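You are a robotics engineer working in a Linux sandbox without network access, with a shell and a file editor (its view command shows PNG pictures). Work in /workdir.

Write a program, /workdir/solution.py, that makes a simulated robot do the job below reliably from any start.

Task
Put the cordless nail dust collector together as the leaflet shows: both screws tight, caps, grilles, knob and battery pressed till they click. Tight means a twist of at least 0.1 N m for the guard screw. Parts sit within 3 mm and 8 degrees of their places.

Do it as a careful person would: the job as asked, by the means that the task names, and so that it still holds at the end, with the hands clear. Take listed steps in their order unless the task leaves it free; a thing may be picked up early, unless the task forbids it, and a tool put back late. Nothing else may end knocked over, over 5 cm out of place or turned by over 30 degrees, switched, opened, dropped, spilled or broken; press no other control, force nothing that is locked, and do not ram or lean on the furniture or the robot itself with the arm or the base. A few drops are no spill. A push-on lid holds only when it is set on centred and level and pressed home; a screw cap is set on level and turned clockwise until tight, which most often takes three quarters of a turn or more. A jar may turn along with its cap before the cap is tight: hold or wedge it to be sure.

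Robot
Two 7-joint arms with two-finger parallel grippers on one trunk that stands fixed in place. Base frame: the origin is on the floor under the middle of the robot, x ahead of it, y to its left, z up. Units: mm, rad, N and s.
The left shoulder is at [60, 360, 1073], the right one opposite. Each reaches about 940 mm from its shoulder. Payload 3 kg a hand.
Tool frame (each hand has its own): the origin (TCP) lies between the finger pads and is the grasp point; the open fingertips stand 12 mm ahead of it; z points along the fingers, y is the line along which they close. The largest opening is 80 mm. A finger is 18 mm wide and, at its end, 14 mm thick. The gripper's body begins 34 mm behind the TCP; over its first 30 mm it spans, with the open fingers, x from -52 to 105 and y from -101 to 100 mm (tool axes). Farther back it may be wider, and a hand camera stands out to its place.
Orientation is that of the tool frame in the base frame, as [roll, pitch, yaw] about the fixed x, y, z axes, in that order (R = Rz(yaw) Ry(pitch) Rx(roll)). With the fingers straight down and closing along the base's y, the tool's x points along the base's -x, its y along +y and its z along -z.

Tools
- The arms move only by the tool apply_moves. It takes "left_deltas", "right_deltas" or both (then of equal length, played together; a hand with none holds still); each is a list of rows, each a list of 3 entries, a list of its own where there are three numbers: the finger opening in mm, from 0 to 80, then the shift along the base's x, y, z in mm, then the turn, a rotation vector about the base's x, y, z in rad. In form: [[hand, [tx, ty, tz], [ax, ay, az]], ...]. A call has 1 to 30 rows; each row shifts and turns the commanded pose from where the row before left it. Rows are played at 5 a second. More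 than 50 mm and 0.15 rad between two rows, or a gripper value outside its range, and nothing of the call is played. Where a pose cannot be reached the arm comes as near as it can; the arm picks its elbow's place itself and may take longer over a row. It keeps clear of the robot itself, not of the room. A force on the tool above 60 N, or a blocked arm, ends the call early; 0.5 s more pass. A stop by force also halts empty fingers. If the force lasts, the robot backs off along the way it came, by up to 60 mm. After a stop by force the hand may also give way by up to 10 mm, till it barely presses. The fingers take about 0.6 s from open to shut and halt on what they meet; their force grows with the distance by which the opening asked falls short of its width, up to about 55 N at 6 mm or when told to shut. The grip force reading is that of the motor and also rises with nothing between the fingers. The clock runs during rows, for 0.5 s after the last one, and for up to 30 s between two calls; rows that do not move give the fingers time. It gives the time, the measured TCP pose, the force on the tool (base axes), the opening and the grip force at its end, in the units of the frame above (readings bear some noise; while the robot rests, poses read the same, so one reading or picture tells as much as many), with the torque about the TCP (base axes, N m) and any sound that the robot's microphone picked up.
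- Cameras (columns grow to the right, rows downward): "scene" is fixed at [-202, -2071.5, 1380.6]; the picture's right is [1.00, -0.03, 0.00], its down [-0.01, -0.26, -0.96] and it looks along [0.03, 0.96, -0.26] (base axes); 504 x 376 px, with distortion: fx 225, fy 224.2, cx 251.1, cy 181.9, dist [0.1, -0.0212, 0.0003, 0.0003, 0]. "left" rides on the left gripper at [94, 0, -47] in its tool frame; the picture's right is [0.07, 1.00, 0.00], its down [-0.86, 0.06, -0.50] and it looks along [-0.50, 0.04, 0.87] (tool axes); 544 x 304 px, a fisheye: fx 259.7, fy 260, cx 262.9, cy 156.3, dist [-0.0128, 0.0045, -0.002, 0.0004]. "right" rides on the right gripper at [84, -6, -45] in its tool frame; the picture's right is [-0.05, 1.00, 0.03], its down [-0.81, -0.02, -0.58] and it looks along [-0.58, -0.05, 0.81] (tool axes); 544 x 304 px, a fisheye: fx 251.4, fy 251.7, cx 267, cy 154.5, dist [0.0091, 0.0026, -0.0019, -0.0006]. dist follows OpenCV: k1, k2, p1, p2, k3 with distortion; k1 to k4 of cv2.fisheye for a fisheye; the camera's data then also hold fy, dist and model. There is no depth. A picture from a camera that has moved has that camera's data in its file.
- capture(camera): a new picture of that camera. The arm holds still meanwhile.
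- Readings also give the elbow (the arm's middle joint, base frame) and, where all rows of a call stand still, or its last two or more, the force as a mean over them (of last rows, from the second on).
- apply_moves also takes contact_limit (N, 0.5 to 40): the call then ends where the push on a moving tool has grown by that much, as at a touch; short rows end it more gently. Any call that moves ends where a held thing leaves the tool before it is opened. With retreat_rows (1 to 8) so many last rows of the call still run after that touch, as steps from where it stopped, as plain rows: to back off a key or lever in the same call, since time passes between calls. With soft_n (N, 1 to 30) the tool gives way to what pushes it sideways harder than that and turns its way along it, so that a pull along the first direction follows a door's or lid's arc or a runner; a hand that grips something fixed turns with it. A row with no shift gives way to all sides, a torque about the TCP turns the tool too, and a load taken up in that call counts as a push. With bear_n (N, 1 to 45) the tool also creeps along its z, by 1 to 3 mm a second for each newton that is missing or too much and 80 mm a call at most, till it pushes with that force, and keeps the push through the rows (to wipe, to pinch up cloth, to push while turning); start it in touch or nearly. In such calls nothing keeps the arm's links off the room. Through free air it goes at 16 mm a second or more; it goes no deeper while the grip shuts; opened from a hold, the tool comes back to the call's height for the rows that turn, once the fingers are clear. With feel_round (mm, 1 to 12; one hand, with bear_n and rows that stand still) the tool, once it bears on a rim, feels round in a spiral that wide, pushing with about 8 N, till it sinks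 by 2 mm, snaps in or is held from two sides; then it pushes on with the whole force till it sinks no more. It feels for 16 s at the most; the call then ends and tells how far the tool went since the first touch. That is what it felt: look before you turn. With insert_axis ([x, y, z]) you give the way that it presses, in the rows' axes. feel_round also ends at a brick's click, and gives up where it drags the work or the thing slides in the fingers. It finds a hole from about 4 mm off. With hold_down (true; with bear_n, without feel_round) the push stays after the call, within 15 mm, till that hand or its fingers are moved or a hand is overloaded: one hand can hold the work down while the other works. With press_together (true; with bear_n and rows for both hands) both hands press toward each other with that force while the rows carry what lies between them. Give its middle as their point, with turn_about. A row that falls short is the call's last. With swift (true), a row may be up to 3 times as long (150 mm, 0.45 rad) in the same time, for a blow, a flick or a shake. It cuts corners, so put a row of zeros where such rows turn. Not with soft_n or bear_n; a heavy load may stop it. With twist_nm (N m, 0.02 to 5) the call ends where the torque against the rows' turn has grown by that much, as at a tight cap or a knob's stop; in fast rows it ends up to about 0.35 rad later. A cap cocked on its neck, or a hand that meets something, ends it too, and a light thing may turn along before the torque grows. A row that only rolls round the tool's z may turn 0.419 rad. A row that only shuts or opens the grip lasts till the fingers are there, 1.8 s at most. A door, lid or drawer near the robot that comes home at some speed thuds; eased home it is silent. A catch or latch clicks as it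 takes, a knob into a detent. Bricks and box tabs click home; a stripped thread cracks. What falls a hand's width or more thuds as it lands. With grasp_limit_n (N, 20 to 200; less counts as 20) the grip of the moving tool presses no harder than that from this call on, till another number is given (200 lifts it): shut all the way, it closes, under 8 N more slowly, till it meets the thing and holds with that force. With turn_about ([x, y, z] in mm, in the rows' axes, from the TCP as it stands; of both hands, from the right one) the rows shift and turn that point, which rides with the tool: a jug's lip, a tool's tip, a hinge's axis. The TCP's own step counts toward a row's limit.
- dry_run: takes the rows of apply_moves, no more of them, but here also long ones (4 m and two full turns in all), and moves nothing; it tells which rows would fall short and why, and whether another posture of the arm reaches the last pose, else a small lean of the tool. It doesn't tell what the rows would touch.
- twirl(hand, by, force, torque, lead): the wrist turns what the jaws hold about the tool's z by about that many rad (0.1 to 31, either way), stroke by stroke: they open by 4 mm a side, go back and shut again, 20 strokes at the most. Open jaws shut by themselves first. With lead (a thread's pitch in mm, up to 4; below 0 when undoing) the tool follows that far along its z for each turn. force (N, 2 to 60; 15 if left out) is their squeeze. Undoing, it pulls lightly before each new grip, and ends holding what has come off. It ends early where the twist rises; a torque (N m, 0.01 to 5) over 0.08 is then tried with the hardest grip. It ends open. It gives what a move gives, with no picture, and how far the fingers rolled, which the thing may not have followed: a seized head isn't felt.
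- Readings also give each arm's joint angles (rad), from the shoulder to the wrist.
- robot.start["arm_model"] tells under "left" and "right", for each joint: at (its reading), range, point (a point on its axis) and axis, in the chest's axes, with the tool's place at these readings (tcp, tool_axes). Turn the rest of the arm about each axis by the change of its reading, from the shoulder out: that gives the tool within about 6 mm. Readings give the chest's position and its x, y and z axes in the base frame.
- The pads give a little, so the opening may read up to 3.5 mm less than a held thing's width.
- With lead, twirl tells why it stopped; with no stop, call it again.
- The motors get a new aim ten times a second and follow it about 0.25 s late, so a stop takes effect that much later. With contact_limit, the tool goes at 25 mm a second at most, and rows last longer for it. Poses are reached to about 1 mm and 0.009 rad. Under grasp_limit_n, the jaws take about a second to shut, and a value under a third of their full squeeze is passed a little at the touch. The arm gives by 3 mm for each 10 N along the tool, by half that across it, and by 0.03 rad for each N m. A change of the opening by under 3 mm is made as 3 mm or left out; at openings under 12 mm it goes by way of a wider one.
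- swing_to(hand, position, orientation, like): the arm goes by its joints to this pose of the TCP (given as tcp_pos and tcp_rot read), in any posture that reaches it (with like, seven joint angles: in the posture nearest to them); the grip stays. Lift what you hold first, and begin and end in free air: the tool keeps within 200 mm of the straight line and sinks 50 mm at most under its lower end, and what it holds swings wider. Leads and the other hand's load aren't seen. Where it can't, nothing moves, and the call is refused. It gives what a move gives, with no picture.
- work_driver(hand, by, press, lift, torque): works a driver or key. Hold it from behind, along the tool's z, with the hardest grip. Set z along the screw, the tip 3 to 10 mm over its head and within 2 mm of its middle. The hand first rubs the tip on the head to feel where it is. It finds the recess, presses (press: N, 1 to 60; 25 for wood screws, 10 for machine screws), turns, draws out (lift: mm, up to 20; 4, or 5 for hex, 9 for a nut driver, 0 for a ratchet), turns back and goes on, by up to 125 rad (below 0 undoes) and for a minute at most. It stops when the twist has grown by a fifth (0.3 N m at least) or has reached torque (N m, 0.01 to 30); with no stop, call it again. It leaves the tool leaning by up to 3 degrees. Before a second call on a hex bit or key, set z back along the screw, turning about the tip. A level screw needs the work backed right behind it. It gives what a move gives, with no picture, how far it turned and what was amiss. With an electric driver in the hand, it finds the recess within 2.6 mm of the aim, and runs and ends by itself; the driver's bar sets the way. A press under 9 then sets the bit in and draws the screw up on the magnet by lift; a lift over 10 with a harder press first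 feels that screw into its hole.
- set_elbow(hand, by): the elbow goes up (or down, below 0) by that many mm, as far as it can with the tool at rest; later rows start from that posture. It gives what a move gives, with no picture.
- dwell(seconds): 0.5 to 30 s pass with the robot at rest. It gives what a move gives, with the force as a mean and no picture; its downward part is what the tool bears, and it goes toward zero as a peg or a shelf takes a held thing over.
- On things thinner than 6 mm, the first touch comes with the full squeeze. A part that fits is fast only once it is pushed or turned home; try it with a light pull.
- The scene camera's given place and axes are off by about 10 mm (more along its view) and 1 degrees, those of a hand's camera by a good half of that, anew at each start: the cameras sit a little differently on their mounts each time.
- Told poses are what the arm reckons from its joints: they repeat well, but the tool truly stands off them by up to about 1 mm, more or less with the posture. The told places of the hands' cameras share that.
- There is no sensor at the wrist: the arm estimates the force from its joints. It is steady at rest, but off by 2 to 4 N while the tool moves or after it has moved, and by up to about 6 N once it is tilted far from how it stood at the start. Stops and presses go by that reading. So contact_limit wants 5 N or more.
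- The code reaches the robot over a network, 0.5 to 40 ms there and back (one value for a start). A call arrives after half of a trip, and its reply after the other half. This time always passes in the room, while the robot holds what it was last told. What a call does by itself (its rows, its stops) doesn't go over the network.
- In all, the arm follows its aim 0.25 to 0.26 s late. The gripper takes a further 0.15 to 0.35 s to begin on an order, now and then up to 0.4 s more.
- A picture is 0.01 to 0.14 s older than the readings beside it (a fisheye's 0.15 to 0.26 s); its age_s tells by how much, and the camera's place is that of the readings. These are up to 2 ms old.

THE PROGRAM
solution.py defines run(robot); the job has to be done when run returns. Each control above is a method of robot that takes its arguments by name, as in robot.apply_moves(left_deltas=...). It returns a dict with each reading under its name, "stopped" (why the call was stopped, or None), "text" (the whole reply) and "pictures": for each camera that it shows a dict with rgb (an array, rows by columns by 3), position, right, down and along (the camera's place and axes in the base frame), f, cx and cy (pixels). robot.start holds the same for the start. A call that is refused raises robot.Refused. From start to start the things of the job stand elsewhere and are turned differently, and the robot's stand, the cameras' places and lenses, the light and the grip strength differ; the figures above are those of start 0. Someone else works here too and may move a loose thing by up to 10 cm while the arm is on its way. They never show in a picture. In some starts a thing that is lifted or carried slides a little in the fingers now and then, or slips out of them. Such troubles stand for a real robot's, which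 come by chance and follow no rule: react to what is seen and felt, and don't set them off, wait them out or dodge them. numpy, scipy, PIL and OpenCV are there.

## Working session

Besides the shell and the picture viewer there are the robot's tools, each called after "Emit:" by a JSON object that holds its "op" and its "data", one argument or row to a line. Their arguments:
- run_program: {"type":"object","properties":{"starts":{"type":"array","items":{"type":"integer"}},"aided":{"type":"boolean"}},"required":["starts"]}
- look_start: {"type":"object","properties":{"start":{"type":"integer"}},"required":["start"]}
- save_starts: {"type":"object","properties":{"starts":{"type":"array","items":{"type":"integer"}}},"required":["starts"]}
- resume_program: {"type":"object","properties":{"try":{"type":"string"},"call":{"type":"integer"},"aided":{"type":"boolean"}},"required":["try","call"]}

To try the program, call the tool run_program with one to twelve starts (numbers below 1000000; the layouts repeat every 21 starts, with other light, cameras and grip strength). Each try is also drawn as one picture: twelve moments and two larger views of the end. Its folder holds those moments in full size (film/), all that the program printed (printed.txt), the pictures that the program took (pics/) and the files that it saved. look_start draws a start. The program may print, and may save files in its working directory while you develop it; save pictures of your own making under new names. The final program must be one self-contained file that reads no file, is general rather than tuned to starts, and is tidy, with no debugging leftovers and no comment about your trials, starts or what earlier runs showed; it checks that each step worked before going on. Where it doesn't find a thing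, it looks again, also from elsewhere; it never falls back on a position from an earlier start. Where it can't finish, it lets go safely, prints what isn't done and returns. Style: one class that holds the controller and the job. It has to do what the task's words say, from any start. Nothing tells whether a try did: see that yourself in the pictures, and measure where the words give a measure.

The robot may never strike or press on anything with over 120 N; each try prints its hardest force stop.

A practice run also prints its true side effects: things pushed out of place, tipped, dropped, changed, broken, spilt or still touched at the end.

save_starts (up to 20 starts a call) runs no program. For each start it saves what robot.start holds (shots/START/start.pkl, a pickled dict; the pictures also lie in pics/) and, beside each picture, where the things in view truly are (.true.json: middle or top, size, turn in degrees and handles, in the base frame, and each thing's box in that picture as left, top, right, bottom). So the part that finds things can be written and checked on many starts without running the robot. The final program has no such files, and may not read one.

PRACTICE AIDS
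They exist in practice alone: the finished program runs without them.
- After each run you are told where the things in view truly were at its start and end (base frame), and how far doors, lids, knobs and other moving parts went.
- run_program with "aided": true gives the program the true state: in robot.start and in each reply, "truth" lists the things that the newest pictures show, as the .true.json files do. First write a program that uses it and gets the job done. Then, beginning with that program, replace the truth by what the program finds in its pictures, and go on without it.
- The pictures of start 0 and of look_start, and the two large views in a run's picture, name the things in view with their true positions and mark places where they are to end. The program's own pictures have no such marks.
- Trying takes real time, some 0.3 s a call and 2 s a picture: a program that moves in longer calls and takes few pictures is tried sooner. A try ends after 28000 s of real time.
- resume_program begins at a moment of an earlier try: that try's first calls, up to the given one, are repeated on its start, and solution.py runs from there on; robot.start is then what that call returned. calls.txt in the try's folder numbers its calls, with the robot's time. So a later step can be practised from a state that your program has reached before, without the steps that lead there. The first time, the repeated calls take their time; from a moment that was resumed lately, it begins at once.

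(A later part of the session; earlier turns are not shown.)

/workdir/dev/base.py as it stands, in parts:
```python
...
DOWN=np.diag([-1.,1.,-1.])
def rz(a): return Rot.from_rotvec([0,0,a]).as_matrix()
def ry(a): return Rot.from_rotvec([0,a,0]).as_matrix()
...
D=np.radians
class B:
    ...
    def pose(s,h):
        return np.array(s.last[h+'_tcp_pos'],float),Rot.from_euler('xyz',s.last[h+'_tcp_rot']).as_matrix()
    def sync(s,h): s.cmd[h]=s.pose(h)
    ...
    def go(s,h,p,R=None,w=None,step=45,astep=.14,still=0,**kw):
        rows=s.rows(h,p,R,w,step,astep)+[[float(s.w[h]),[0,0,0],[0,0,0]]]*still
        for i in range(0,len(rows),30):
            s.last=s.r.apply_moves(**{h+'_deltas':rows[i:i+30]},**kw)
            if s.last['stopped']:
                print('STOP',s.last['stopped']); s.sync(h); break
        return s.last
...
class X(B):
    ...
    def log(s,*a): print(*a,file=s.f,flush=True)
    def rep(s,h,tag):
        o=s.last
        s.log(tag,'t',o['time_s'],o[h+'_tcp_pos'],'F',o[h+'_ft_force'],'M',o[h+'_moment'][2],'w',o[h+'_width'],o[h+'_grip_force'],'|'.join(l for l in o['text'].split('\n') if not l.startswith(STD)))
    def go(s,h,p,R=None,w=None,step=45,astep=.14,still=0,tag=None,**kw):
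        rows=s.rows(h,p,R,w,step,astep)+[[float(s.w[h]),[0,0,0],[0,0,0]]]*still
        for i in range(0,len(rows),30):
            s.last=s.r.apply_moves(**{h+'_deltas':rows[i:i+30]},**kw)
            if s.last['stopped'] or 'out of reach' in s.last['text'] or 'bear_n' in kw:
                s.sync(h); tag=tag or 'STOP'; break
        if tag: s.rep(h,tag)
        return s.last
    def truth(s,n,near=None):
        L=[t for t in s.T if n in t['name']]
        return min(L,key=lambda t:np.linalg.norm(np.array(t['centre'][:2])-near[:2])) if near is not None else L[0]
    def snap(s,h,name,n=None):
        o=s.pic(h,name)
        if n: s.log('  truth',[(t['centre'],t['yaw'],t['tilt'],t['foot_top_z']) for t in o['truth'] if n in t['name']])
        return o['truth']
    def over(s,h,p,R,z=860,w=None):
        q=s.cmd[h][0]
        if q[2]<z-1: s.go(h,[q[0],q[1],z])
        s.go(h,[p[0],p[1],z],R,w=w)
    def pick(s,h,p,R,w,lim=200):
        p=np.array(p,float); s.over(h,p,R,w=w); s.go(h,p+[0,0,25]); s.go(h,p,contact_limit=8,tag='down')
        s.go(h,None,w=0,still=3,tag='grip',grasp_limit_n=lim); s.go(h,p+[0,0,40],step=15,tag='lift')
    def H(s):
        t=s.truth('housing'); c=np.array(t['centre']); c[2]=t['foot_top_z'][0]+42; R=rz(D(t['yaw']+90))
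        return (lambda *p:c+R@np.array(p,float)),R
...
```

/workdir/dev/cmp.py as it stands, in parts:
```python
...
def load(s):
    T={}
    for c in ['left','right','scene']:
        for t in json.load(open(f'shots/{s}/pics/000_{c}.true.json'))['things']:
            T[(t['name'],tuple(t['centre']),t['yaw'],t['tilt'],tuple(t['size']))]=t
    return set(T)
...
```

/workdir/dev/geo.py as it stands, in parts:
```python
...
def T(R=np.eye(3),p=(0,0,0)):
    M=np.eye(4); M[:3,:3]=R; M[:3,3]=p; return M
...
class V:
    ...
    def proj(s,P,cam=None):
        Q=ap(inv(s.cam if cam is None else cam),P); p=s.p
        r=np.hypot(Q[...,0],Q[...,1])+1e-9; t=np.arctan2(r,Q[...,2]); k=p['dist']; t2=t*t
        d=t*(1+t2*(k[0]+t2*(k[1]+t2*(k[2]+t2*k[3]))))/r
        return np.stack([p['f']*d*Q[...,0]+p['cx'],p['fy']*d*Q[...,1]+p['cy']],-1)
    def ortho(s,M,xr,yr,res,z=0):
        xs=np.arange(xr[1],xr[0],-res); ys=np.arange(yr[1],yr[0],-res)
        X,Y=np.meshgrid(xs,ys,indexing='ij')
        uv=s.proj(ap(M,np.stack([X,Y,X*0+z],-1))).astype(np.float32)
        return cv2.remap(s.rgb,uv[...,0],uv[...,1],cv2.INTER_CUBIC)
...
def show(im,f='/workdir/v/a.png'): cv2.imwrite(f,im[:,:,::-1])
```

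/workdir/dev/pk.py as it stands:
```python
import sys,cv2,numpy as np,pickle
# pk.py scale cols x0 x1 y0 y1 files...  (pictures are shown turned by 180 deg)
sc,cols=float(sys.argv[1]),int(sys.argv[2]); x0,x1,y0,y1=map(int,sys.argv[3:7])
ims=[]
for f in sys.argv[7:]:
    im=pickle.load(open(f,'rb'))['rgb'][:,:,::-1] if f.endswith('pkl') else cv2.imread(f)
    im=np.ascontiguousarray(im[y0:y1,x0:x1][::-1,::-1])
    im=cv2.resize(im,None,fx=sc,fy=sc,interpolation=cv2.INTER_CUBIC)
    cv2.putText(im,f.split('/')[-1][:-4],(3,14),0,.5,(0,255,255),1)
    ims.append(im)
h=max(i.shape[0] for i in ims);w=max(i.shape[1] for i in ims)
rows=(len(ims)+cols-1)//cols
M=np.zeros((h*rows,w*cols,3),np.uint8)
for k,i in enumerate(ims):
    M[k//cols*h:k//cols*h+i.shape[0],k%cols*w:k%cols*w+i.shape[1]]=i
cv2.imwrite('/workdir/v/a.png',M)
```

Emit:
{"op": "resume_program", "data": {
  "try": "018_start18",
  "call": 393,
  "aided": true
}}

```text
start 18: the program ran to its end; ended at 660 s after 81 calls; force stops 2, the hardest at 100 N; side effects: dx driver is still touched; picture: runs/019_start18/film.png
truly, at the start (base frame, mm): fan guard middle [839.0, 240.0, 739.0], turned 74.0 degrees; fan wheel middle [715.0, 333.0, 736.0], turned 141.0 degrees; filter cartridge middle [792.0, -238.0, 737.0], turned 113.0 degrees; fan wheel middle [564.0, 14.0, 736.0], turned 104.0 degrees; filter cartridge middle [787.0, -325.0, 737.0], turned 88.0 degrees; wrist rest middle [632.0, 262.0, 746.0], turned 86.0 degrees; hub cap middle [593.0, -107.0, 732.0], turned 128.0 degrees; filter grille middle [810.0, -431.0, 733.0], turned -13.0 degrees; hub cap middle [584.0, 313.0, 732.0], turned 154.0 degrees; filter grille middle [647.0, -455.0, 733.0], turned 10.0 degrees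; speed knob middle [650.0, -343.0, 735.0], turned 99.0 degrees; battery pack middle [721.0, -377.0, 737.0], turned -76.0 degrees; cross screwdriver middle [579.0, -336.0, 743.0], turned -94.0 degrees; dust collector housing middle [720.0, -55.0, 754.0], turned -94.0 degrees; dust collector board middle [715.0, -55.0, 729.0], turned -94.0 degrees
truly, at the end (base frame, mm): fan guard middle [723.0, -55.0, 781.0], turned 85.0 degrees; filter cartridge middle [726.0, -14.0, 783.0], turned 85.0 degrees; filter cartridge middle [719.0, -96.0, 783.0], turned 86.0 degrees; wrist rest middle [633.0, 262.0, 746.0], turned 86.0 degrees; guard screw middle [716.0, -149.0, 770.0], turned -95.0 degrees; filter grille middle [784.0, -54.0, 789.0], turned 178.0 degrees; filter grille middle [719.0, -96.0, 792.0], turned 86.0 degrees; speed knob middle [651.0, -343.0, 735.0], turned 99.0 degrees; battery pack middle [678.0, -387.0, 737.0], turned -78.0 degrees; cross screwdriver middle [729.0, -177.0, 884.0], turned -23.0 degrees; dust collector housing middle [718.0, -55.0, 754.0], turned -95.0 degrees; dust collector board middle [715.0, -55.0, 729.0], turned -94.0 degrees; dust collector leaflet middle [1032.0, 18.0, 848.0], turned -101.0 degrees
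```

```bash
cd /workdir; sed 's/left_mean force[^|]*|right_mean force[^|]*//; s/stopped in row . (right hand): the force on the tool changed.*/STOPF/' runs/019_start18/log.txt | grep -v -e '^lift' -e '^relax' | cut -c1-250 | awk '!/^push/ || NR%2==0 || /heard/'; python dev/pk.py 1 3 0 544 0 304 runs/019_start18/{b0,b1,d0,d1,l0,l1}.pkl
```

```text
top t 585.7 [791.8, 9.0, 793.6] F [0.0, 0.3, 1.1] M -0.29 w 0.0 26.3 stops so far: 1, the hardest at 100 N|STOPF
push t 586.4 [791.8, 9.0, 793.6] F [-2.1, -0.5, 5.2] M -0.29 w 0.0 26.2 stops so far: 1, the hardest at 100 N
push t 587.8 [791.8, 8.9, 793.6] F [-2.4, -0.1, 13.6] M -0.28 w 0.0 26.1 stops so far: 1, the hardest at 100 N
push t 589.3 [791.7, 8.9, 793.6] F [-4.8, -1.9, 22.3] M -0.28 w 0.0 26.1 stops so far: 1, the hardest at 100 N
push t 590.7 [791.7, 8.9, 793.6] F [-6.4, -2.2, 30.4] M -0.26 w 0.0 26.6 stops so far: 1, the hardest at 100 N
push t 592.2 [791.6, 8.9, 793.6] F [-7.0, -2.1, 38.4] M -0.29 w 0.0 26.5 stops so far: 1, the hardest at 100 N
push t 593.6 [791.6, 8.9, 793.5] F [-7.3, -2.0, 47.1] M -0.29 w 0.0 26.5 stops so far: 1, the hardest at 100 N
open t 596.6 [791.7, 8.9, 793.5] F [0.4, 1.3, 0.1] M -0.21 w 10.0 0.0 |stops so far: 1, the hardest at 100 N
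  truth [([651.0, -343.0, 735.0], 99.0, 0, [727.0, 743.0])]
top t 602.3 [726.5, -14.8, 808.0] F [-0.8, 1.3, 1.0] M -0.15 w 0.0 29.9 stops so far: 1, the hardest at 100 N|STOPF
push t 603.8 [726.2, -14.8, 806.8] F [-0.7, 1.4, 7.4] M -0.08 w 0.0 29.6 stops so far: 1, the hardest at 100 N
push t 605.2 [726.5, -15.0, 805.7] F [-0.4, 0.4, 14.6] M -0.29 w 0.0 29.5 stops so far: 1, the hardest at 100 N
push t 606.7 [726.4, -15.1, 805.6] F [-1.2, 0.0, 24.6] M -0.28 w 0.0 29.6 stops so far: 1, the hardest at 100 N
open t 608.5 [726.5, -15.2, 805.8] F [-0.9, 1.1, 1.7] M -0.19 w 10.0 0.1 |stops so far: 1, the hardest at 100 N
  truth [([726.0, -14.0, 783.0], 85.0, 0, [773.0, 793.0]), ([719.0, -96.0, 783.0], 86.0, 0, [773.0, 793.0])]
down t 617.3 [700.7, -356.3, 772.2] F [1.2, 0.7, 1.8] M -0.23 w 76.4 0.0 stops so far: 1, the hardest at 100 N
grip t 619.5 [700.6, -356.1, 772.1] F [1.1, 0.8, 1.8] M -0.23 w 0.0 27.4 |stops so far: 1, the hardest at 100 N
  truth [([678.0, -387.0, 737.0], -78.0, 90, [727.0, 747.0])]
STOP t 625.8 [802.6, -43.7, 857.1] F [0.3, 1.5, -1.9] M -0.1 w 0.0 26.8 right hand out of reach, approached as far as the arm can: row 2 (row 2: the arm is stretched; short by 29.0 mm and 0.0 rad)|stops so far: 1, the hardest at 100 N
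set t 626.9 [802.9, -43.6, 856.6] F [-0.6, 2.2, -0.7] M -0.13 w 0.0 26.9 right hand out of reach, approached as far as the arm can: row 1 (row 1: the arm is stretched; short by 43.0 mm and 0.0 rad)|stops so far: 1, the hardest at 100 N
  truth [([678.0, -387.0, 737.0], -78.0, 90, [727.0, 747.0])]
push t 628.3 [801.8, -44.0, 850.1] F [1.2, 3.2, 0.6] M -0.22 w 0.0 27.1 stops so far: 1, the hardest at 100 N
push t 629.8 [800.6, -44.0, 844.4] F [0.7, 3.1, 1.6] M -0.27 w 0.0 27.2 stops so far: 1, the hardest at 100 N
push t 631.2 [798.8, -44.3, 838.5] F [0.8, 2.5, 0.4] M -0.18 w 0.0 26.4 stops so far: 1, the hardest at 100 N
push t 632.7 [797.7, -45.3, 832.7] F [1.2, 1.6, -0.5] M -0.14 w 0.0 26.4 stops so far: 1, the hardest at 100 N
push t 634.1 [796.3, -44.9, 826.4] F [1.7, 0.2, -0.2] M -0.22 w 0.0 27.1 stops so far: 1, the hardest at 100 N
push t 635.7 [795.3, -46.1, 820.6] F [0.8, 0.3, 0.2] M -0.19 w 0.0 26.9 stops so far: 1, the hardest at 100 N
open t 637.6 [795.4, -46.0, 820.8] F [1.0, 0.1, 0.1] M -0.18 w 10.0 0.1 |stops so far: 1, the hardest at 100 N
  truth [([678.0, -387.0, 737.0], -78.0, 90, [727.0, 747.0])]
down t 644.2 [582.9, -270.7, 743.8] F [1.8, 1.5, 0.2] M 0.08 w 55.6 0.0 stops so far: 1, the hardest at 100 N
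grip t 646.0 [583.0, -270.6, 743.9] F [2.1, 1.8, 0.1] M 0.02 w 33.2 38.0 |stops so far: 1, the hardest at 100 N
  truth [([579.0, -336.0, 782.0], -93.0, 2, [766.0, 798.0])]
above t 652.9 [715.5, -149.9, 954.6] F [1.0, 0.1, -1.7] M -0.25 w 32.9 37.7 |stops so far: 1, the hardest at 100 N
  truth [([716.0, -150.0, 890.0], -83.0, 89, [788.0, 992.0])]
STOP t 657.7 [649.2, -120.7, 934.6] F [-1.8, 1.0, -0.7] M 0.1 w 79.9 0.0 stops so far: 2, the hardest at 100 N|stopped in row 7 (right hand): the force on the tool passed its limit at 67 N (the readings are from after the stop) (hand on the other arm
```

View /workdir/v/a.png

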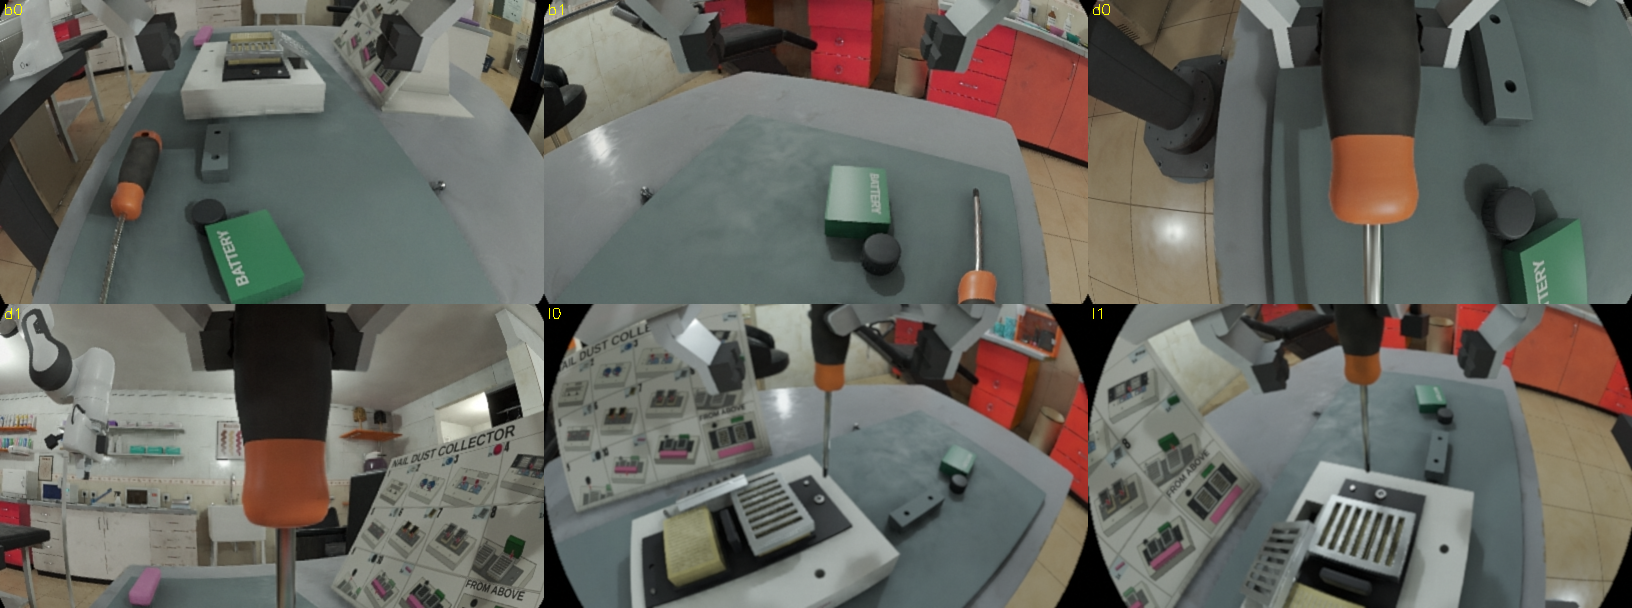

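```bash
cd /workdir
cp dev/base.py solution.py; cat >> solution.py <<'EOF'
def run(robot):
    b=X(robot); h='right'; Z=np.array([0,0,1.]); O=[0,0,0]; b.w[h]=17
    b.T=pickle.load(open('/workdir/runs/016_start18/o_r.pkl','rb'))['truth']
    RH=rz(D(-4.3)); H=lambda *p:np.array([718,-55,769.])+RH@np.array(p,float); zb=727
    def push(n,F=42):
        r=b.pose(h)[0]-[60,-360,0]; r[2]=0; r/=np.linalg.norm(r)
        for i in range(n):
            b.go(h,b.cmd[h][0]-(Z+.25*r)*4,tag='push')
            if 'heard' in b.last['text'] or b.last['right_ft_force'][2]>F: break
        if n: b.go(h,b.cmd[h][0]+(Z+.25*r)*max(0,b.last['right_ft_force'][2]/1.5),tag='relax')
    def out(tag,n):
        b.go(h,None,w=min(80,b.last['right_width']+10),tag='open'); b.go(h,b.cmd[h][0]+Z*40); b.sync(h); b.snap(h,tag+'_out',n)
    def top(tgt,n,tag,R,F):
        p=H(*tgt)+Z*12.7; b.go(h,p+Z*20,R,w=0,still=2); b.sync(h); b.go(h,p-Z*15,contact_limit=7,tag='top'); push(14,F); out(tag,n)
    def put(n,p,R,tag,high,F):
        b.sync(h); b.over(h,p,R,z=850); T=b.snap(h,tag+'_in',n); off=np.array([t for t in T if n in t['name']][0]['centre'])-b.pose(h)[0]; off[2]=0; p=p-off
        b.go(h,p+Z*high); b.sync(h); b.go(h,p-Z*40,contact_limit=7,tag='set'); b.snap(h,tag+'_set',n); push(12,F); out(tag,n)
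    b.go(h,b.cmd[h][0]+Z*60); b.sync(h); b.go(h,None,DOWN)
    ax=rz(D(-94))@[1,0,0]; c=np.array([579,-336,743.])-ax*64; Rp=rz(D(86))@ry(D(30))@DOWN
    b.over(h,c,Rp,w=56); b.go(h,c+Z*25); b.go(h,c,contact_limit=8); b.go(h,None,w=0,still=3,tag='grip',grasp_limit_n=200); b.snap(h,'d0','driver'); b.go(h,c+Z*60,step=20)
    b.go(h,[c[0],c[1],900]); b.go(h,[680,-250,980],rz(D(60))@ry(D(-60))@DOWN)
    for k,(x,y) in enumerate(((-12,-94),(8,-94),(5,-91),(6.5,-94),(5,-94))):
        s=H(x,y,9+166); b.go(h,s+Z*6,still=1); b.go(h,s-Z*12,contact_limit=6,tag='touch%d'%k)
        if k<4: b.go(h,b.cmd[h][0]+Z*12); b.sync(h)
    b.snap(h,'d1','screw')
    def turn(n,a,tq,tag):
        b.last=robot.apply_moves(right_deltas=[[0,O,[0,0,-a]]]*n,twist_nm=tq,bear_n=10,insert_axis=[0,0,-1]); b.rep(h,tag+' tq%.2f yaw %.2f'%(tq,b.last['right_tcp_rot'][2]))
        b.log('   ',[(t['centre'],t['yaw'],t['tilt']) for t in b.last['truth'] if 'screw' in t['name'] or 'housing' in t['name']])
    for i in range(6): turn(4,.08,.35,'turn')
    for tq in(.6,1.0): turn(3,.05,tq,'more')
    b.sync(h); b.go(h,b.cmd[h][0]+Z*30); b.sync(h); b.snap(h,'d2','screw'); b.go(h,[680,-250,980],rz(D(60))@ry(D(-60))@DOWN); b.go(h,[c[0],c[1],900],Rp); b.go(h,c+Z*20); b.go(h,c-Z*5,contact_limit=6,tag='lay'); b.go(h,None,w=56); b.go(h,c+Z*80); b.sync(h); b.snap(h,'d3','driver')
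    b.pick(h,[650,-343,746],ry(D(-10))@DOWN,45); R=rz(D(25))@ry(D(-10))@DOWN; put('knob',H(69,70,19),R,'k',16,15); top((69,70,19),'knob','kt',R,50)
    c=np.array([721,-377,737.]); b.pick(h,c+rz(D(14))@[-14,0,7],rz(D(14))@ry(D(-20))@DOWN,76); b.sync(h); b.go(h,[690,-330,860]); b.go(h,None,rz(D(-90))@ry(D(62))@DOWN)
    b.go(h,[690,-330,zb+52]); b.go(h,[690,-330,zb+33],contact_limit=6,tag='stand'); b.go(h,None,w=78); b.go(h,b.cmd[h][0]+Z*80); b.sync(h)
    b.go(h,[690,-350,850],rz(D(80))@DOWN); b.snap(h,'b0'); b.go(h,None,DOWN); b.go(h,[690,-310,850],rz(D(-90))@DOWN); b.T=b.snap(h,'b1','battery')
    c=b.truth('battery')['centre']; b.pick(h,[c[0],c[1],776],rz(D(-90))@DOWN,76); put('battery',H(69,-40,49),RH@DOWN,'b',6,45); top((69,-40,20),'battery','bt',RH@DOWN,45)
EOF
```

```text
(no output)
```

Emit:
{"op": "resume_program", "data": {
  "try": "013_start18",
  "call": 193,
  "aided": true
}}

```text
start 18: the program ran to its end; ended at 494 s after 132 calls; force stops 0; side effects: none; picture: runs/020_start18/film.png
truly, at the start (base frame, mm): fan guard middle [839.0, 240.0, 739.0], turned 74.0 degrees; fan wheel middle [715.0, 333.0, 736.0], turned 141.0 degrees; filter cartridge middle [792.0, -238.0, 737.0], turned 113.0 degrees; fan wheel middle [564.0, 14.0, 736.0], turned 104.0 degrees; filter cartridge middle [787.0, -325.0, 737.0], turned 88.0 degrees; wrist rest middle [632.0, 262.0, 746.0], turned 86.0 degrees; hub cap middle [593.0, -107.0, 732.0], turned 128.0 degrees; filter grille middle [810.0, -431.0, 733.0], turned -13.0 degrees; hub cap middle [584.0, 313.0, 732.0], turned 154.0 degrees; filter grille middle [647.0, -455.0, 733.0], turned 10.0 degrees; speed knob middle [650.0, -343.0, 735.0], turned 99.0 degrees; battery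 pack middle [721.0, -377.0, 737.0], turned -76.0 degrees; cross screwdriver middle [579.0, -336.0, 743.0], turned -94.0 degrees; dust collector housing middle [720.0, -55.0, 754.0], turned -94.0 degrees; dust collector board middle [715.0, -55.0, 729.0], turned -94.0 degrees
truly, at the end (base frame, mm): fan guard middle [723.0, -55.0, 781.0], turned 86.0 degrees; fan wheel middle [727.0, -15.0, 748.0], turned 141.0 degrees; filter cartridge middle [792.0, -238.0, 737.0], turned 113.0 degrees; fan wheel middle [720.0, -96.0, 748.0], turned 109.0 degrees; filter cartridge middle [787.0, -325.0, 737.0], turned 88.0 degrees; wrist rest middle [632.0, 262.0, 746.0], turned 86.0 degrees; hub cap middle [720.0, -96.0, 763.0], turned 127.0 degrees; guard screw middle [716.0, -149.0, 770.0], turned -94.0 degrees; filter grille middle [810.0, -431.0, 733.0], turned -13.0 degrees; hub cap middle [727.0, -15.0, 764.0], turned 155.0 degrees; guard screw middle [876.0, -340.0, 720.0], turned 42.0 degrees; filter grille middle [647.0, -455.0, 733.0], turned 10.0 degrees; speed knob middle [793.0, 9.0, 780.0], turned 128.0 degrees; battery pack middle [784.0, -100.0, 768.0], turned -94.0 degrees; dust collector housing middle [718.0, -55.0, 754.0], turned -94.0 degrees; dust collector board middle [715.0, -55.0, 729.0], turned -94.0 degrees
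```

```bash
cd /workdir; sed 's/left_mean force[^|]*|right_mean force[^|]*//; s/stopped in row . (right hand): the force on the tool changed.*/STOPF/; s/stopped in row \(.\) (right hand): the torque.*/STOPT\1/' runs/020_start18/log.txt | grep -v -e '^lift' -e '^relax' -e '^down' | cut -c1-250 | awk '!/^push/ || NR%2==0 || /heard/'; python dev/pk.py .75 4 0 544 0 304 runs/020_start18/{d0,d2,k_in,kt_out,b0,b1,b_in,bt_out}.pkl
```

```text
grip t 357.7 [583.3, -272.3, 743.4] F [2.4, 3.0, -1.0] M -0.04 w 33.2 37.8 
  truth [([579.0, -336.0, 743.0], -94.0, 1, [727.0, 759.0])]
touch0 t 365.9 [699.0, -148.2, 938.8] F [1.8, 0.6, 1.0] M -0.26 w 33.2 37.5 STOPF
touch1 t 368.9 [719.8, -149.3, 938.5] F [1.8, 1.8, 0.9] M -0.11 w 33.2 37.9 STOPF
touch2 t 372.0 [716.7, -146.2, 938.6] F [2.3, 2.2, 2.2] M -0.09 w 33.2 37.9 STOPF
touch3 t 375.1 [718.4, -149.7, 938.5] F [2.8, 1.8, 1.7] M -0.08 w 33.2 38.3 STOPF
touch4 t 378.2 [716.4, -148.9, 938.6] F [0.4, 1.6, 2.3] M -0.37 w 33.2 38.7 STOPF
  truth [([716.0, -149.0, 770.0], -94.0, 0, [762.0, 777.0]), ([717.0, -150.0, 875.0], -67.0, 90, [773.0, 978.0])]
turn tq0.35 yaw -2.41 t 379.5 [716.1, -148.7, 938.6] F [0.1, 1.5, 9.6] M -0.39 w 33.2 38.9 
    [([716.0, -149.0, 770.0], -94.0, 0), ([716.0, -150.0, 875.0], -66.0, 90), ([718.0, -55.0, 754.0], -94.0, 0)]
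turn tq0.35 yaw -2.73 t 380.9 [715.9, -147.1, 938.6] F [-1.5, 3.1, 5.8] M -0.32 w 33.2 38.3 
    [([716.0, -149.0, 770.0], -94.0, 0), ([716.0, -149.0, 875.0], -94.0, 90), ([718.0, -55.0, 754.0], -94.0, 0)]
turn tq0.35 yaw -3.07 t 382.6 [715.1, -147.1, 938.4] F [0.1, 2.8, 5.2] M -0.29 w 33.2 37.6 
    [([716.0, -149.0, 770.0], -94.0, 0), ([715.0, -148.0, 875.0], -178.0, 90), ([718.0, -55.0, 754.0], -94.0, 0)]
turn tq0.35 yaw 2.90 t 383.9 [714.5, -147.0, 938.4] F [-1.0, 1.9, 7.9] M -0.25 w 33.2 38.8 
    [([716.0, -149.0, 770.0], -94.0, 0), ([715.0, -148.0, 875.0], -173.0, 90), ([718.0, -55.0, 754.0], -94.0, 0)]
turn tq0.35 yaw 2.61 t 385.2 [714.4, -146.9, 938.5] F [-0.4, 3.5, 6.1] M -0.12 w 33.2 38.3 right hand out of reach, approached as far as the arm can: row 4 (row 4: joint 5, 6 at its end (1 is at the shoulder); short by 0.0 mm and 0.052 rad)
    [([716.0, -149.0, 770.0], -94.0, 0), ([714.0, -147.0, 875.0], 112.0, 90), ([718.0, -55.0, 754.0], -94.0, 0)]
turn tq0.35 yaw 2.60 t 385.9 [714.0, -148.1, 938.5] F [1.2, 5.5, 6.4] M -0.24 w 33.2 38.4 right hand out of reach, approached as far as the arm can: row 1 (row 1: joint 5, 6 at its end (1 is at the shoulder); short by 0.0 mm and 0.07 rad)
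    [([716.0, -149.0, 770.0], -94.0, 0), ([714.0, -148.0, 875.0], 94.0, 89), ([718.0, -55.0, 754.0], -94.0, 0)]
more tq0.60 yaw 2.59 t 386.7 [713.4, -148.9, 938.3] F [2.5, 5.9, 7.1] M -0.37 w 33.2 37.8 right hand out of reach, approached as far as the arm can: row 1 (row 1: joint 5, 6 at its end (1 is at the shoulder); short by 0.0 mm and 0.052 rad)
    [([716.0, -149.0, 770.0], -94.0, 0), ([714.0, -148.0, 875.0], 80.0, 90), ([718.0, -55.0, 754.0], -94.0, 0)]
more tq1.00 yaw 2.58 t 387.4 [713.0, -149.4, 938.3] F [3.2, 6.9, 6.8] M -0.43 w 33.2 38.1 right hand out of reach, approached as far as the arm can: row 1 (row 1: joint 5, 6 at its end (1 is at the shoulder); short by 0.0 mm and 0.052 rad)
    [([716.0, -149.0, 770.0], -94.0, 0), ([714.0, -149.0, 875.0], 76.0, 90), ([718.0, -55.0, 754.0], -94.0, 0)]
STOP t 388.1 [712.2, -153.3, 943.2] F [1.7, 3.6, -4.2] M -0.42 w 33.2 38.3 right hand out of reach, approached as far as the arm can: row 1 (row 1: joint 5, 6 at its end (1 is at the shoulder); short by 21.0 mm and 0.017 rad)
  truth [([716.0, -149.0, 770.0], -94.0, 0, [762.0, 777.0]), ([876.0, -340.0, 720.0], 42.0, 74, [711.0, 728.0]), ([712.0, -154.0, 881.0], 157.0, 89, [778.0, 983.0])]
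lay t 397.2 [584.7, -271.8, 742.9] F [-0.9, 3.4, -0.9] M 0.17 w 33.2 37.6 STOPF
  truth [([581.0, -335.0, 743.0], -94.0, 0, [727.0, 758.0])]
grip t 407.1 [650.5, -342.2, 745.6] F [2.2, 1.9, 0.2] M -0.28 w 24.8 38.1 
  truth [([791.0, 9.0, 839.0], 124.0, 0, [831.0, 847.0])]
set t 414.1 [792.3, 10.8, 790.1] F [3.0, -0.6, 1.8] M -0.03 w 24.8 38.0 STOPF
  truth [([792.0, 10.0, 780.0], 124.0, 0, [772.0, 788.0])]
push t 415.6 [791.8, 10.2, 790.1] F [2.8, 0.2, 13.6] M 0.01 w 24.8 37.2 
open t 418.0 [791.9, 10.1, 790.3] F [2.6, 0.0, 0.6] M -0.02 w 34.8 0.0 
  truth [([792.0, 9.0, 780.0], 124.0, 0, [772.0, 788.0])]
top t 421.6 [792.0, 10.0, 801.8] F [0.5, -0.4, 1.5] M -0.03 w 0.0 29.9 STOPF
push t 423.0 [791.7, 9.4, 801.4] F [1.1, 0.6, 13.0] M -0.06 w 0.0 29.9 
push t 424.5 [790.8, 8.9, 800.6] F [0.7, -0.9, 22.9] M -0.12 w 0.0 29.1 
push t 425.9 [790.7, 8.9, 800.5] F [4.0, -0.5, 34.6] M -0.12 w 0.0 29.2 
push t 427.4 [790.6, 8.8, 800.4] F [5.6, 0.6, 46.1] M -0.12 w 0.0 29.6 
open t 430.4 [791.2, 8.9, 801.7] F [-0.5, 0.2, -1.4] M -0.2 w 10.0 0.1 
  truth [([793.0, 9.0, 780.0], 128.0, 0, [772.0, 788.0])]
grip t 438.6 [707.1, -380.3, 743.7] F [1.0, 0.5, 0.8] M -0.01 w 59.9 37.6 
stand t 447.7 [690.0, -330.0, 767.4] F [1.6, 0.0, 2.3] M 0.01 w 59.9 38.5 STOPF
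  truth [([690.0, -330.0, 750.0], -180.0, 0, [727.0, 773.0])]
grip t 466.5 [690.1, -330.0, 775.8] F [2.9, 1.3, 2.6] M -0.08 w 59.4 38.2 
  truth [([784.0, -101.0, 825.0], -94.0, 0, [802.0, 848.0])]
set t 473.5 [784.2, -99.3, 807.4] F [0.9, 0.7, -3.8] M -0.16 w 59.4 38.5 STOPF
  truth [([784.0, -100.0, 782.0], -94.0, 0, [759.0, 805.0])]
push t 475.0 [783.6, -99.4, 805.9] F [4.3, -0.7, 5.9] M -0.02 w 59.4 38.3 
push t 476.4 [783.3, -99.6, 801.9] F [5.6, 0.1, 13.7] M -0.06 w 59.4 38.2 
push t 477.9 [783.1, -99.6, 799.7] F [5.1, 0.3, 23.1] M -0.03 w 59.4 38.3 
push t 479.3 [782.8, -99.6, 794.5] F [9.1, 1.1, 25.5] M -0.15 w 59.4 37.8 heard: snap
open t 481.6 [783.3, -99.6, 794.4] F [-0.4, 0.9, 1.1] M -0.25 w 69.4 0.1 
  truth [([784.0, -100.0, 769.0], -94.0, 1, [745.0, 792.0])]
top t 485.3 [784.3, -101.4, 804.4] F [2.0, 0.0, -0.7] M -0.08 w 0.0 26.9 STOPF
push t 486.1 [784.1, -100.7, 804.3] F [2.3, -1.5, 5.3] M 0.02 w 0.0 27.4 
push t 487.5 [783.6, -100.7, 804.2] F [4.4, -1.1, 17.4] M 0.01 w 0.0 27.1 
push t 488.9 [783.7, -100.7, 804.2] F [4.0, -0.7, 30.3] M 0.01 w 0.0 27.2 
push t 490.4 [783.6, -100.7, 804.1] F [5.9, -0.8, 43.0] M -0.03 w 0.0 26.8 
open t 493.7 [784.5, -100.1, 806.0] F [1.2, -1.3, -1.2] M -0.07 w 10.0 0.1 
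  truth [([784.0, -100.0, 768.0], -94.0, 1, [745.0, 792.0])]
```

View /workdir/v/a.png

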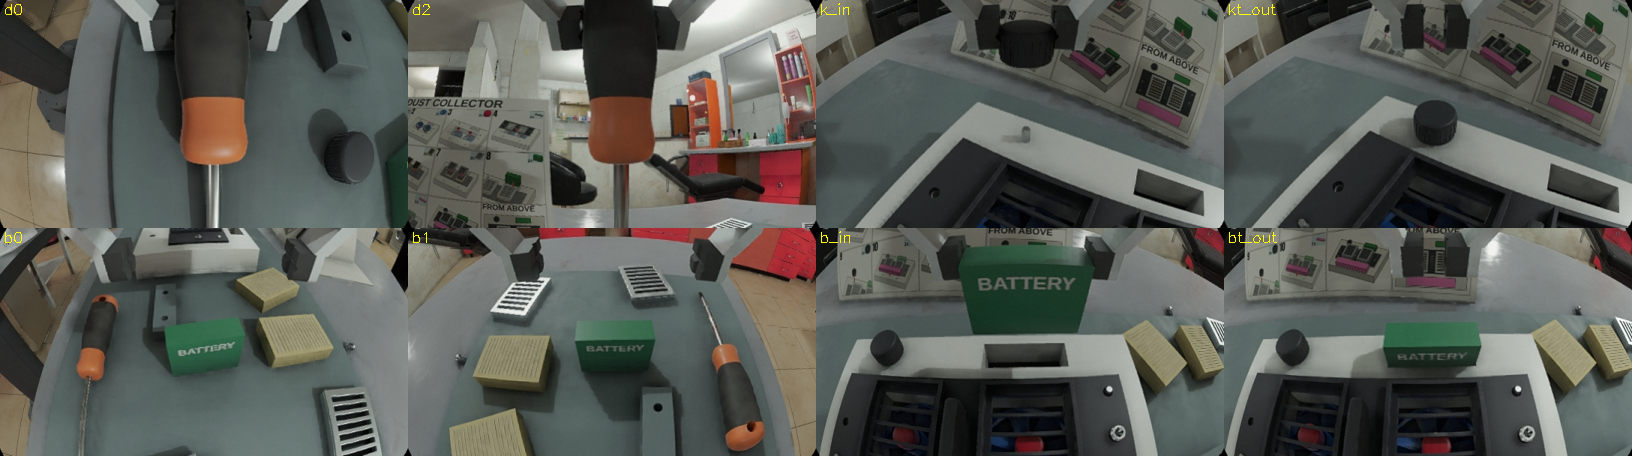

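```bash
cd /workdir; grep -o '\[(\[.*' runs/013_start18/log.txt | cut -c1-90 | head -14; grep -h -i -e heard runs/008_start18/log.txt runs/008_start18/printed.txt | cut -c1-200; cat > /tmp/a.py <<'EOF'
import sys; sys.path.insert(0,'dev')
from geo import *
ims=[]
for f in('017_start18/f0_set','018_start18/f0_set','018_start18/a0','020_start18/b_in','020_start18/bt_out'):
    v=V(f'runs/{f}.pkl'); ims.append(v.ortho(T(p=(716,-149,777)),(-14,14),(-14,14),.1))
v=V('runs/020_start18/k_in.pkl'); u=v.proj(np.array([792,9,775.])).astype(int); a=cv2.resize(v.rgb[u[1]-20:u[1]+20,u[0]-20:u[0]+20][::-1,::-1],(280,280),interpolation=cv2.INTER_CUBIC)
r=[a]
for f,c in(('020_start18/kt_out',(792,9,780)),('020_start18/k_set',(792,9,780)),('020_start18/d0',(650,-343,735)),('020_start18/k_in',(791,9,839))):
    v=V(f'runs/{f}.pkl'); u=np.maximum(v.proj(np.array(c,float)).astype(int),56); r.append(cv2.resize((255*(v.rgb[u[1]-56:u[1]+56,u[0]-56:u[0]+56][::-1,::-1]/255)**.6).astype(np.uint8),(280,280),interpolation=cv2.INTER_CUBIC))
show(np.vstack([np.hstack(ims),np.hstack(r)]))
EOF
python /tmp/a.py
```

```text
[([716.0, -149.0, 775.0], 60.0, 0, [768.0, 783.0])]
[([716.0, -149.0, 773.0], -135.0, 0, [765.0, 780.0])]
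[([716.0, -149.0, 770.0], 26.0, 0, [763.0, 778.0])]
[([716.0, -149.0, 770.0], 8.0)]
[([716.0, -149.0, 770.0], -9.0)]
[([716.0, -149.0, 770.0], -26.0)]
[([716.0, -149.0, 770.0], -43.0)]
[([716.0, -149.0, 770.0], -59.0)]
[([716.0, -149.0, 770.0], -73.0)]
[([716.0, -149.0, 770.0], -79.0)]
[([716.0, -149.0, 770.0], -81.0)]
[([716.0, -149.0, 770.0], -83.0)]
[([716.0, -149.0, 770.0], -85.0)]
[([716.0, -149.0, 770.0], -87.0)]
feel t 78.8 [722.2, -95.3, 770.6] F [-0.7, 0.0, 3.0] M -0.08 w 15.9 38.1 left_mean force: [-1.16, -1.11, 0.94]|right_mean force: [2.0, -1.08, 10.3]|the right tool went since the first touch: [0.0, 1.7
feel t 108.5 [727.5, -13.8, 769.7] F [-5.3, 2.1, 6.5] M 0.06 w 15.7 38.1 left_mean force: [-0.87, 0.11, 10.11]|right_mean force: [2.34, 0.89, -0.89]|the left tool went since the first touch: [-2.8, 0.
open t 113.9 [728.2, -14.1, 770.9] F [0.3, -1.5, 0.4] M -0.02 w 27.5 0.2 left_mean force: [0.27, -1.53, 0.66]|right_mean force: [1.2, 1.38, -1.41]|heard: pop
```

View /workdir/v/a.png

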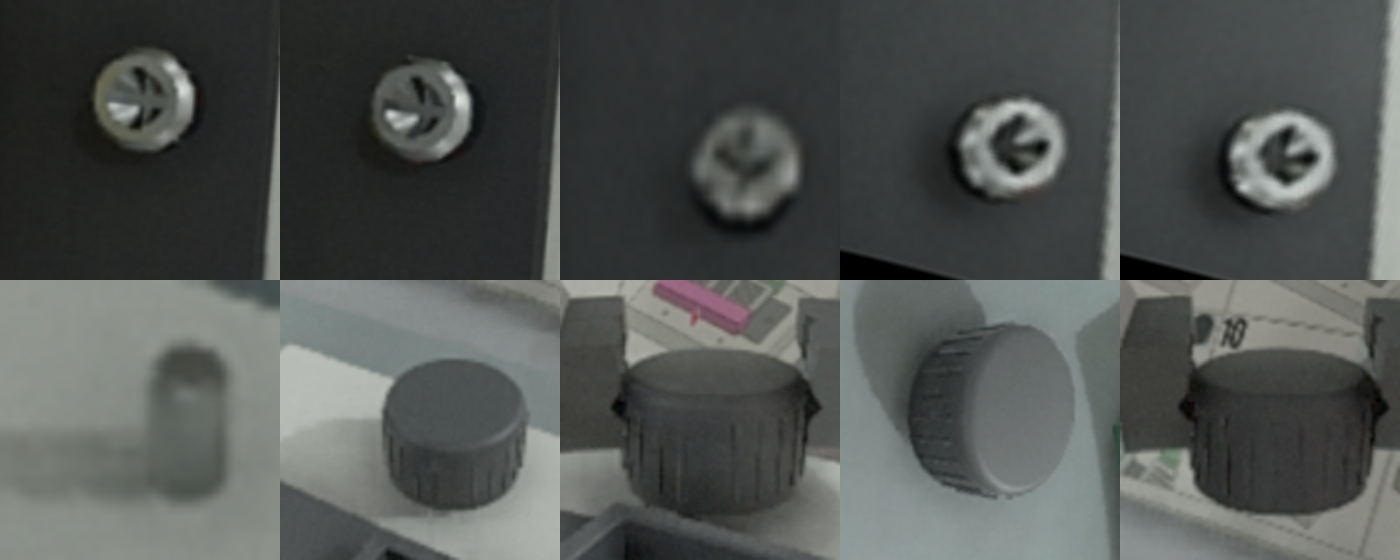

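```bash
cd /workdir; sed -n '/^def run/,$p' runs/013_start18/solution.py; tail -32 runs/013_start18/log.txt | sed 's/left_mean force[^|]*|right_mean force[^|]*//' | paste - - | cut -c1-200; grep -h -e '^feel' -e heard runs/008_start18/log.txt runs/008_start18/printed.txt | sed 's/left_mean force[^|]*|right_mean force[^|]*//' | cut -c1-400
```

```text
def run(robot):
    b=X(robot); h='right'; Z=np.array([0,0,1.]); O=[0,0,0]
    def mv(rows,tag,**k):
        t=time.time(); b.last=robot.apply_moves(right_deltas=rows,**k); b.rep(h,tag+' %.1f'%(time.time()-t))
    mv([[19,O,[0,0,.4]]]*6,'back')
    for i in range(9):
        mv([[0,O,O]]+[[0,O,[0,0,-.4]]]*10+[[0,O,O]]*2,'turn',grasp_limit_n=20)
        mv([[17,O,O]]+[[17,O,[0,0,.4]]]*10+[[17,[0,0,-.55],O]],'back')
        if i%4==0: b.snap(h,'a%d'%i,'guard screw')
    mv([[0,O,O]]*3,'grip',grasp_limit_n=20)
    for i in range(12):
        mv([[0,O,[0,0,-.1]]]*3+[[0,O,O]]*2,'slow'); b.log([(t['centre'],t['yaw']) for t in b.last['truth'] if 'guard screw' in t['name']][:1])
    mv([[17,O,O]]*3,'open')
    mv([[17,O,[0,0,.4]]]*8,'back')
    mv([[17,O,[0,0,-.1]]]*3+[[17,O,O]]*2,'free')
    mv([[0,O,O]]*3,'grip',grasp_limit_n=200)
    for i in range(6):
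        mv([[0,O,[0,0,-.1]]]*3+[[0,O,O]]*2,'slow'); b.log([(t['centre'],t['yaw']) for t in b.last['truth'] if 'guard screw' in t['name']][:1])
    mv([[17,O,O]]*3,'open')
[([716.0, -149.0, 770.0], -59.0)]	slow 9.5 t 321.8 [715.3, -148.9, 786.5] F [-3.3, -2.9, 5.7] M -0.05 w 9.7 21.4 
[([716.0, -149.0, 770.0], -73.0)]	slow 9.9 t 323.3 [715.8, -148.1, 786.2] F [-0.9, -0.2, 2.2] M -0.12 w 9.7 20.8 
[([716.0, -149.0, 770.0], -79.0)]	slow 9.7 t 324.8 [716.8, -148.1, 786.2] F [0.3, 2.9, 2.3] M -0.13 w 9.7 20.5 
[([716.0, -149.0, 770.0], -81.0)]	slow 9.0 t 326.3 [717.0, -148.4, 786.2] F [2.5, 0.4, 2.8] M -0.08 w 9.7 20.9 
[([716.0, -149.0, 770.0], -83.0)]	slow 9.3 t 327.9 [717.2, -149.2, 786.1] F [3.8, 1.6, 1.6] M -0.03 w 9.7 20.7 
[([716.0, -149.0, 770.0], -85.0)]	slow 9.5 t 329.4 [716.9, -149.6, 786.1] F [-0.1, -1.8, 0.8] M -0.05 w 9.7 21.1 
[([716.0, -149.0, 770.0], -87.0)]	slow 9.8 t 330.9 [716.3, -149.4, 786.3] F [0.3, -2.5, 1.5] M -0.04 w 9.7 21.8 
[([716.0, -149.0, 770.0], -87.0)]	open 9.2 t 332.4 [716.5, -148.4, 786.1] F [0.4, -1.2, 2.7] M -0.03 w 16.7 0.0 
back 8.5 t 334.6 [716.7, -148.3, 786.2] F [2.9, 2.3, 2.4] M -0.3 w 16.5 0.0 	free 6.9 t 336.1 [717.2, -148.8, 786.3] F [1.5, -1.1, 2.3] M -0.09 w 16.7 0.1 
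grip 7.4 t 337.6 [716.2, -149.0, 786.3] F [-1.8, -0.6, 3.1] M -0.1 w 9.5 37.7 	slow 9.4 t 339.1 [716.0, -148.8, 786.2] F [-2.1, -1.8, 3.3] M -0.03 w 9.5 37.9 
[([716.0, -149.0, 770.0], -89.0)]	slow 9.5 t 340.6 [715.8, -148.5, 786.2] F [-0.4, 1.9, 1.9] M -0.03 w 9.5 38.1 
[([716.0, -149.0, 770.0], -90.0)]	slow 8.9 t 342.2 [716.2, -148.1, 786.2] F [-1.8, 3.3, 3.3] M 0.03 w 9.7 37.7 
[([716.0, -149.0, 770.0], -91.0)]	slow 8.6 t 343.7 [716.2, -148.3, 786.2] F [-1.8, 4.7, 2.5] M -0.05 w 9.5 38.4 
[([716.0, -149.0, 770.0], -92.0)]	slow 8.9 t 345.2 [716.3, -148.4, 786.2] F [-0.2, 2.3, 2.2] M -0.03 w 9.5 38.3 
[([716.0, -149.0, 770.0], -93.0)]	slow 8.9 t 346.8 [716.8, -148.4, 786.2] F [1.0, 0.9, 1.2] M -0.12 w 9.7 38.1 
[([716.0, -149.0, 770.0], -94.0)]	open 6.4 t 348.1 [716.9, -148.3, 786.2] F [1.5, 1.4, 0.4] M -0.06 w 16.5 0.2 
feel t 19.7 [721.8, -95.3, 760.2] F [0.7, 1.7, 0.3] M -0.2 w 17.0 38.0 |the right tool went since the first touch: [-0.8, 0.1, 0.0]|stopped in row 6 (right hand): it sank and bears again, or is held from two sides; the commanded pose is now the measured one
feel t 48.8 [727.8, -13.7, 760.8] F [-0.2, -0.7, 3.8] M 0.17 w 17.8 38.5 |the left tool went since the first touch: [-2.6, 0.7, -24.0]|stopped in row 6 (left hand): it sank and bears again, or is held from two sides; the commanded pose is now the measured one
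feel t 78.8 [722.2, -95.3, 770.6] F [-0.7, 0.0, 3.0] M -0.08 w 15.9 38.1 |the right tool went since the first touch: [0.0, 1.7, -5.6]|heard: snap|stopped in row 6 (right hand): it sank and bears again, or is held from two sides; the commanded pose is now the measured one
feel t 108.5 [727.5, -13.8, 769.7] F [-5.3, 2.1, 6.5] M 0.06 w 15.7 38.1 |the left tool went since the first touch: [-2.8, 0.6, -5.6]|heard: snap|stopped in row 6 (left hand): it sank and bears again, or is held from two sides; the commanded pose is now the measured one
open t 113.9 [728.2, -14.1, 770.9] F [0.3, -1.5, 0.4] M -0.02 w 27.5 0.2 |heard: pop
feel t 145.7 [723.0, -53.6, 791.8] F [4.6, -3.3, 2.2] M 0.47 w 7.6 38.3 |the left tool went since the first touch: [-1.9, 1.8, 0.0]
```

```bash
cd /workdir; grep -c heard runs/020_start18/log.txt; sed -i "s/            if s.last\['stopped'\] or 'out of reach' in s.last\['text'\] or 'bear_n' in kw:/            if 'heard' in s.last['text']: tag=tag or 'SOUND'\n&/" dev/base.py; cp dev/base.py solution.py; cat >> solution.py <<'EOF'
def run(robot):
    b=X(robot); h='right'; Z=np.array([0,0,1.]); O=[0,0,0]; b.w[h]=17
    RH=rz(D(-4.3)); H=lambda *p:np.array([718,-55,769.])+RH@np.array(p,float); zb=727
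    def tr(*n): b.log('   ',[(t['centre'],t['yaw'],t['tilt']) for t in b.last['truth'] if any(m in t['name'] for m in n)])
    b.go(h,b.cmd[h][0]+Z*60); b.sync(h); b.go(h,None,DOWN)
    ax=rz(D(-94))@[1,0,0]; c=np.array([579,-336,743.])-ax*64; Rp=rz(D(86))@ry(D(30))@DOWN
    b.over(h,c,Rp,w=56); b.go(h,c+Z*25); b.go(h,c,contact_limit=8); b.go(h,None,w=0,still=3,tag='grip',grasp_limit_n=200); b.go(h,c+Z*60,step=20)
    b.go(h,[c[0],c[1],900]); R0=rz(D(120))@ry(D(-60))@DOWN; b.go(h,[680,-250,980],R0)
    s=H(5,-94,9+166)
    for x in(5,-5):
        b.go(h,s+[x,0,3],still=1); b.go(h,s+[x,0,-12],contact_limit=6,tag='touch%d'%x); b.go(h,b.cmd[h][0]+Z*12); b.sync(h)
    for F in(15,25,35):
        b.go(h,s+Z*3,R0,still=1); b.go(h,s-Z*12,contact_limit=6,tag='touch'); robot.capture(camera='scene'); b.snap(h,'d%d'%F)
        for i in range(5):
            b.last=robot.apply_moves(right_deltas=[[0,O,[0,0,-.1]]]*4,twist_nm=.5,bear_n=F,insert_axis=[0,0,-1]); b.rep(h,'F%d yaw %.2f'%(F,b.last['right_tcp_rot'][2])); tr('guard screw','housing')
            if b.last['stopped']: break
        b.sync(h); b.go(h,b.cmd[h][0]+Z*20); b.sync(h)
    b.go(h,[680,-250,980],rz(D(60))@ry(D(-60))@DOWN); b.go(h,[c[0],c[1],900],Rp); b.go(h,c+Z*20); b.go(h,c-Z*5,contact_limit=6,tag='lay'); b.go(h,None,w=56); b.go(h,c+Z*80); b.sync(h); b.snap(h,'d3','driver')
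    b.pick(h,[650,-343,746],ry(D(-10))@DOWN,45); R=rz(D(25))@ry(D(-10))@DOWN; p=H(69,70,19); b.sync(h); b.over(h,p,R,z=850); T=b.snap(h,'k'); off=np.array([t for t in T if 'knob' in t['name']][0]['centre'])-b.pose(h)[0]; off[2]=0; p=p-off
    b.go(h,p+Z*14); b.sync(h)
    for z in range(11,-3,-2): b.go(h,p+Z*z,tag='z%d'%z)
    tr('knob')
    for z in(3,5,7,9,12): b.go(h,p+Z*z,tag='pull%d'%z)
    tr('knob','housing'); b.go(h,p+Z*3)
    b.go(h,None,still=5,bear_n=45,insert_axis=[0,0,-1],feel_round=2,tag='feel'); tr('knob','housing')
EOF
```

```text
1
```

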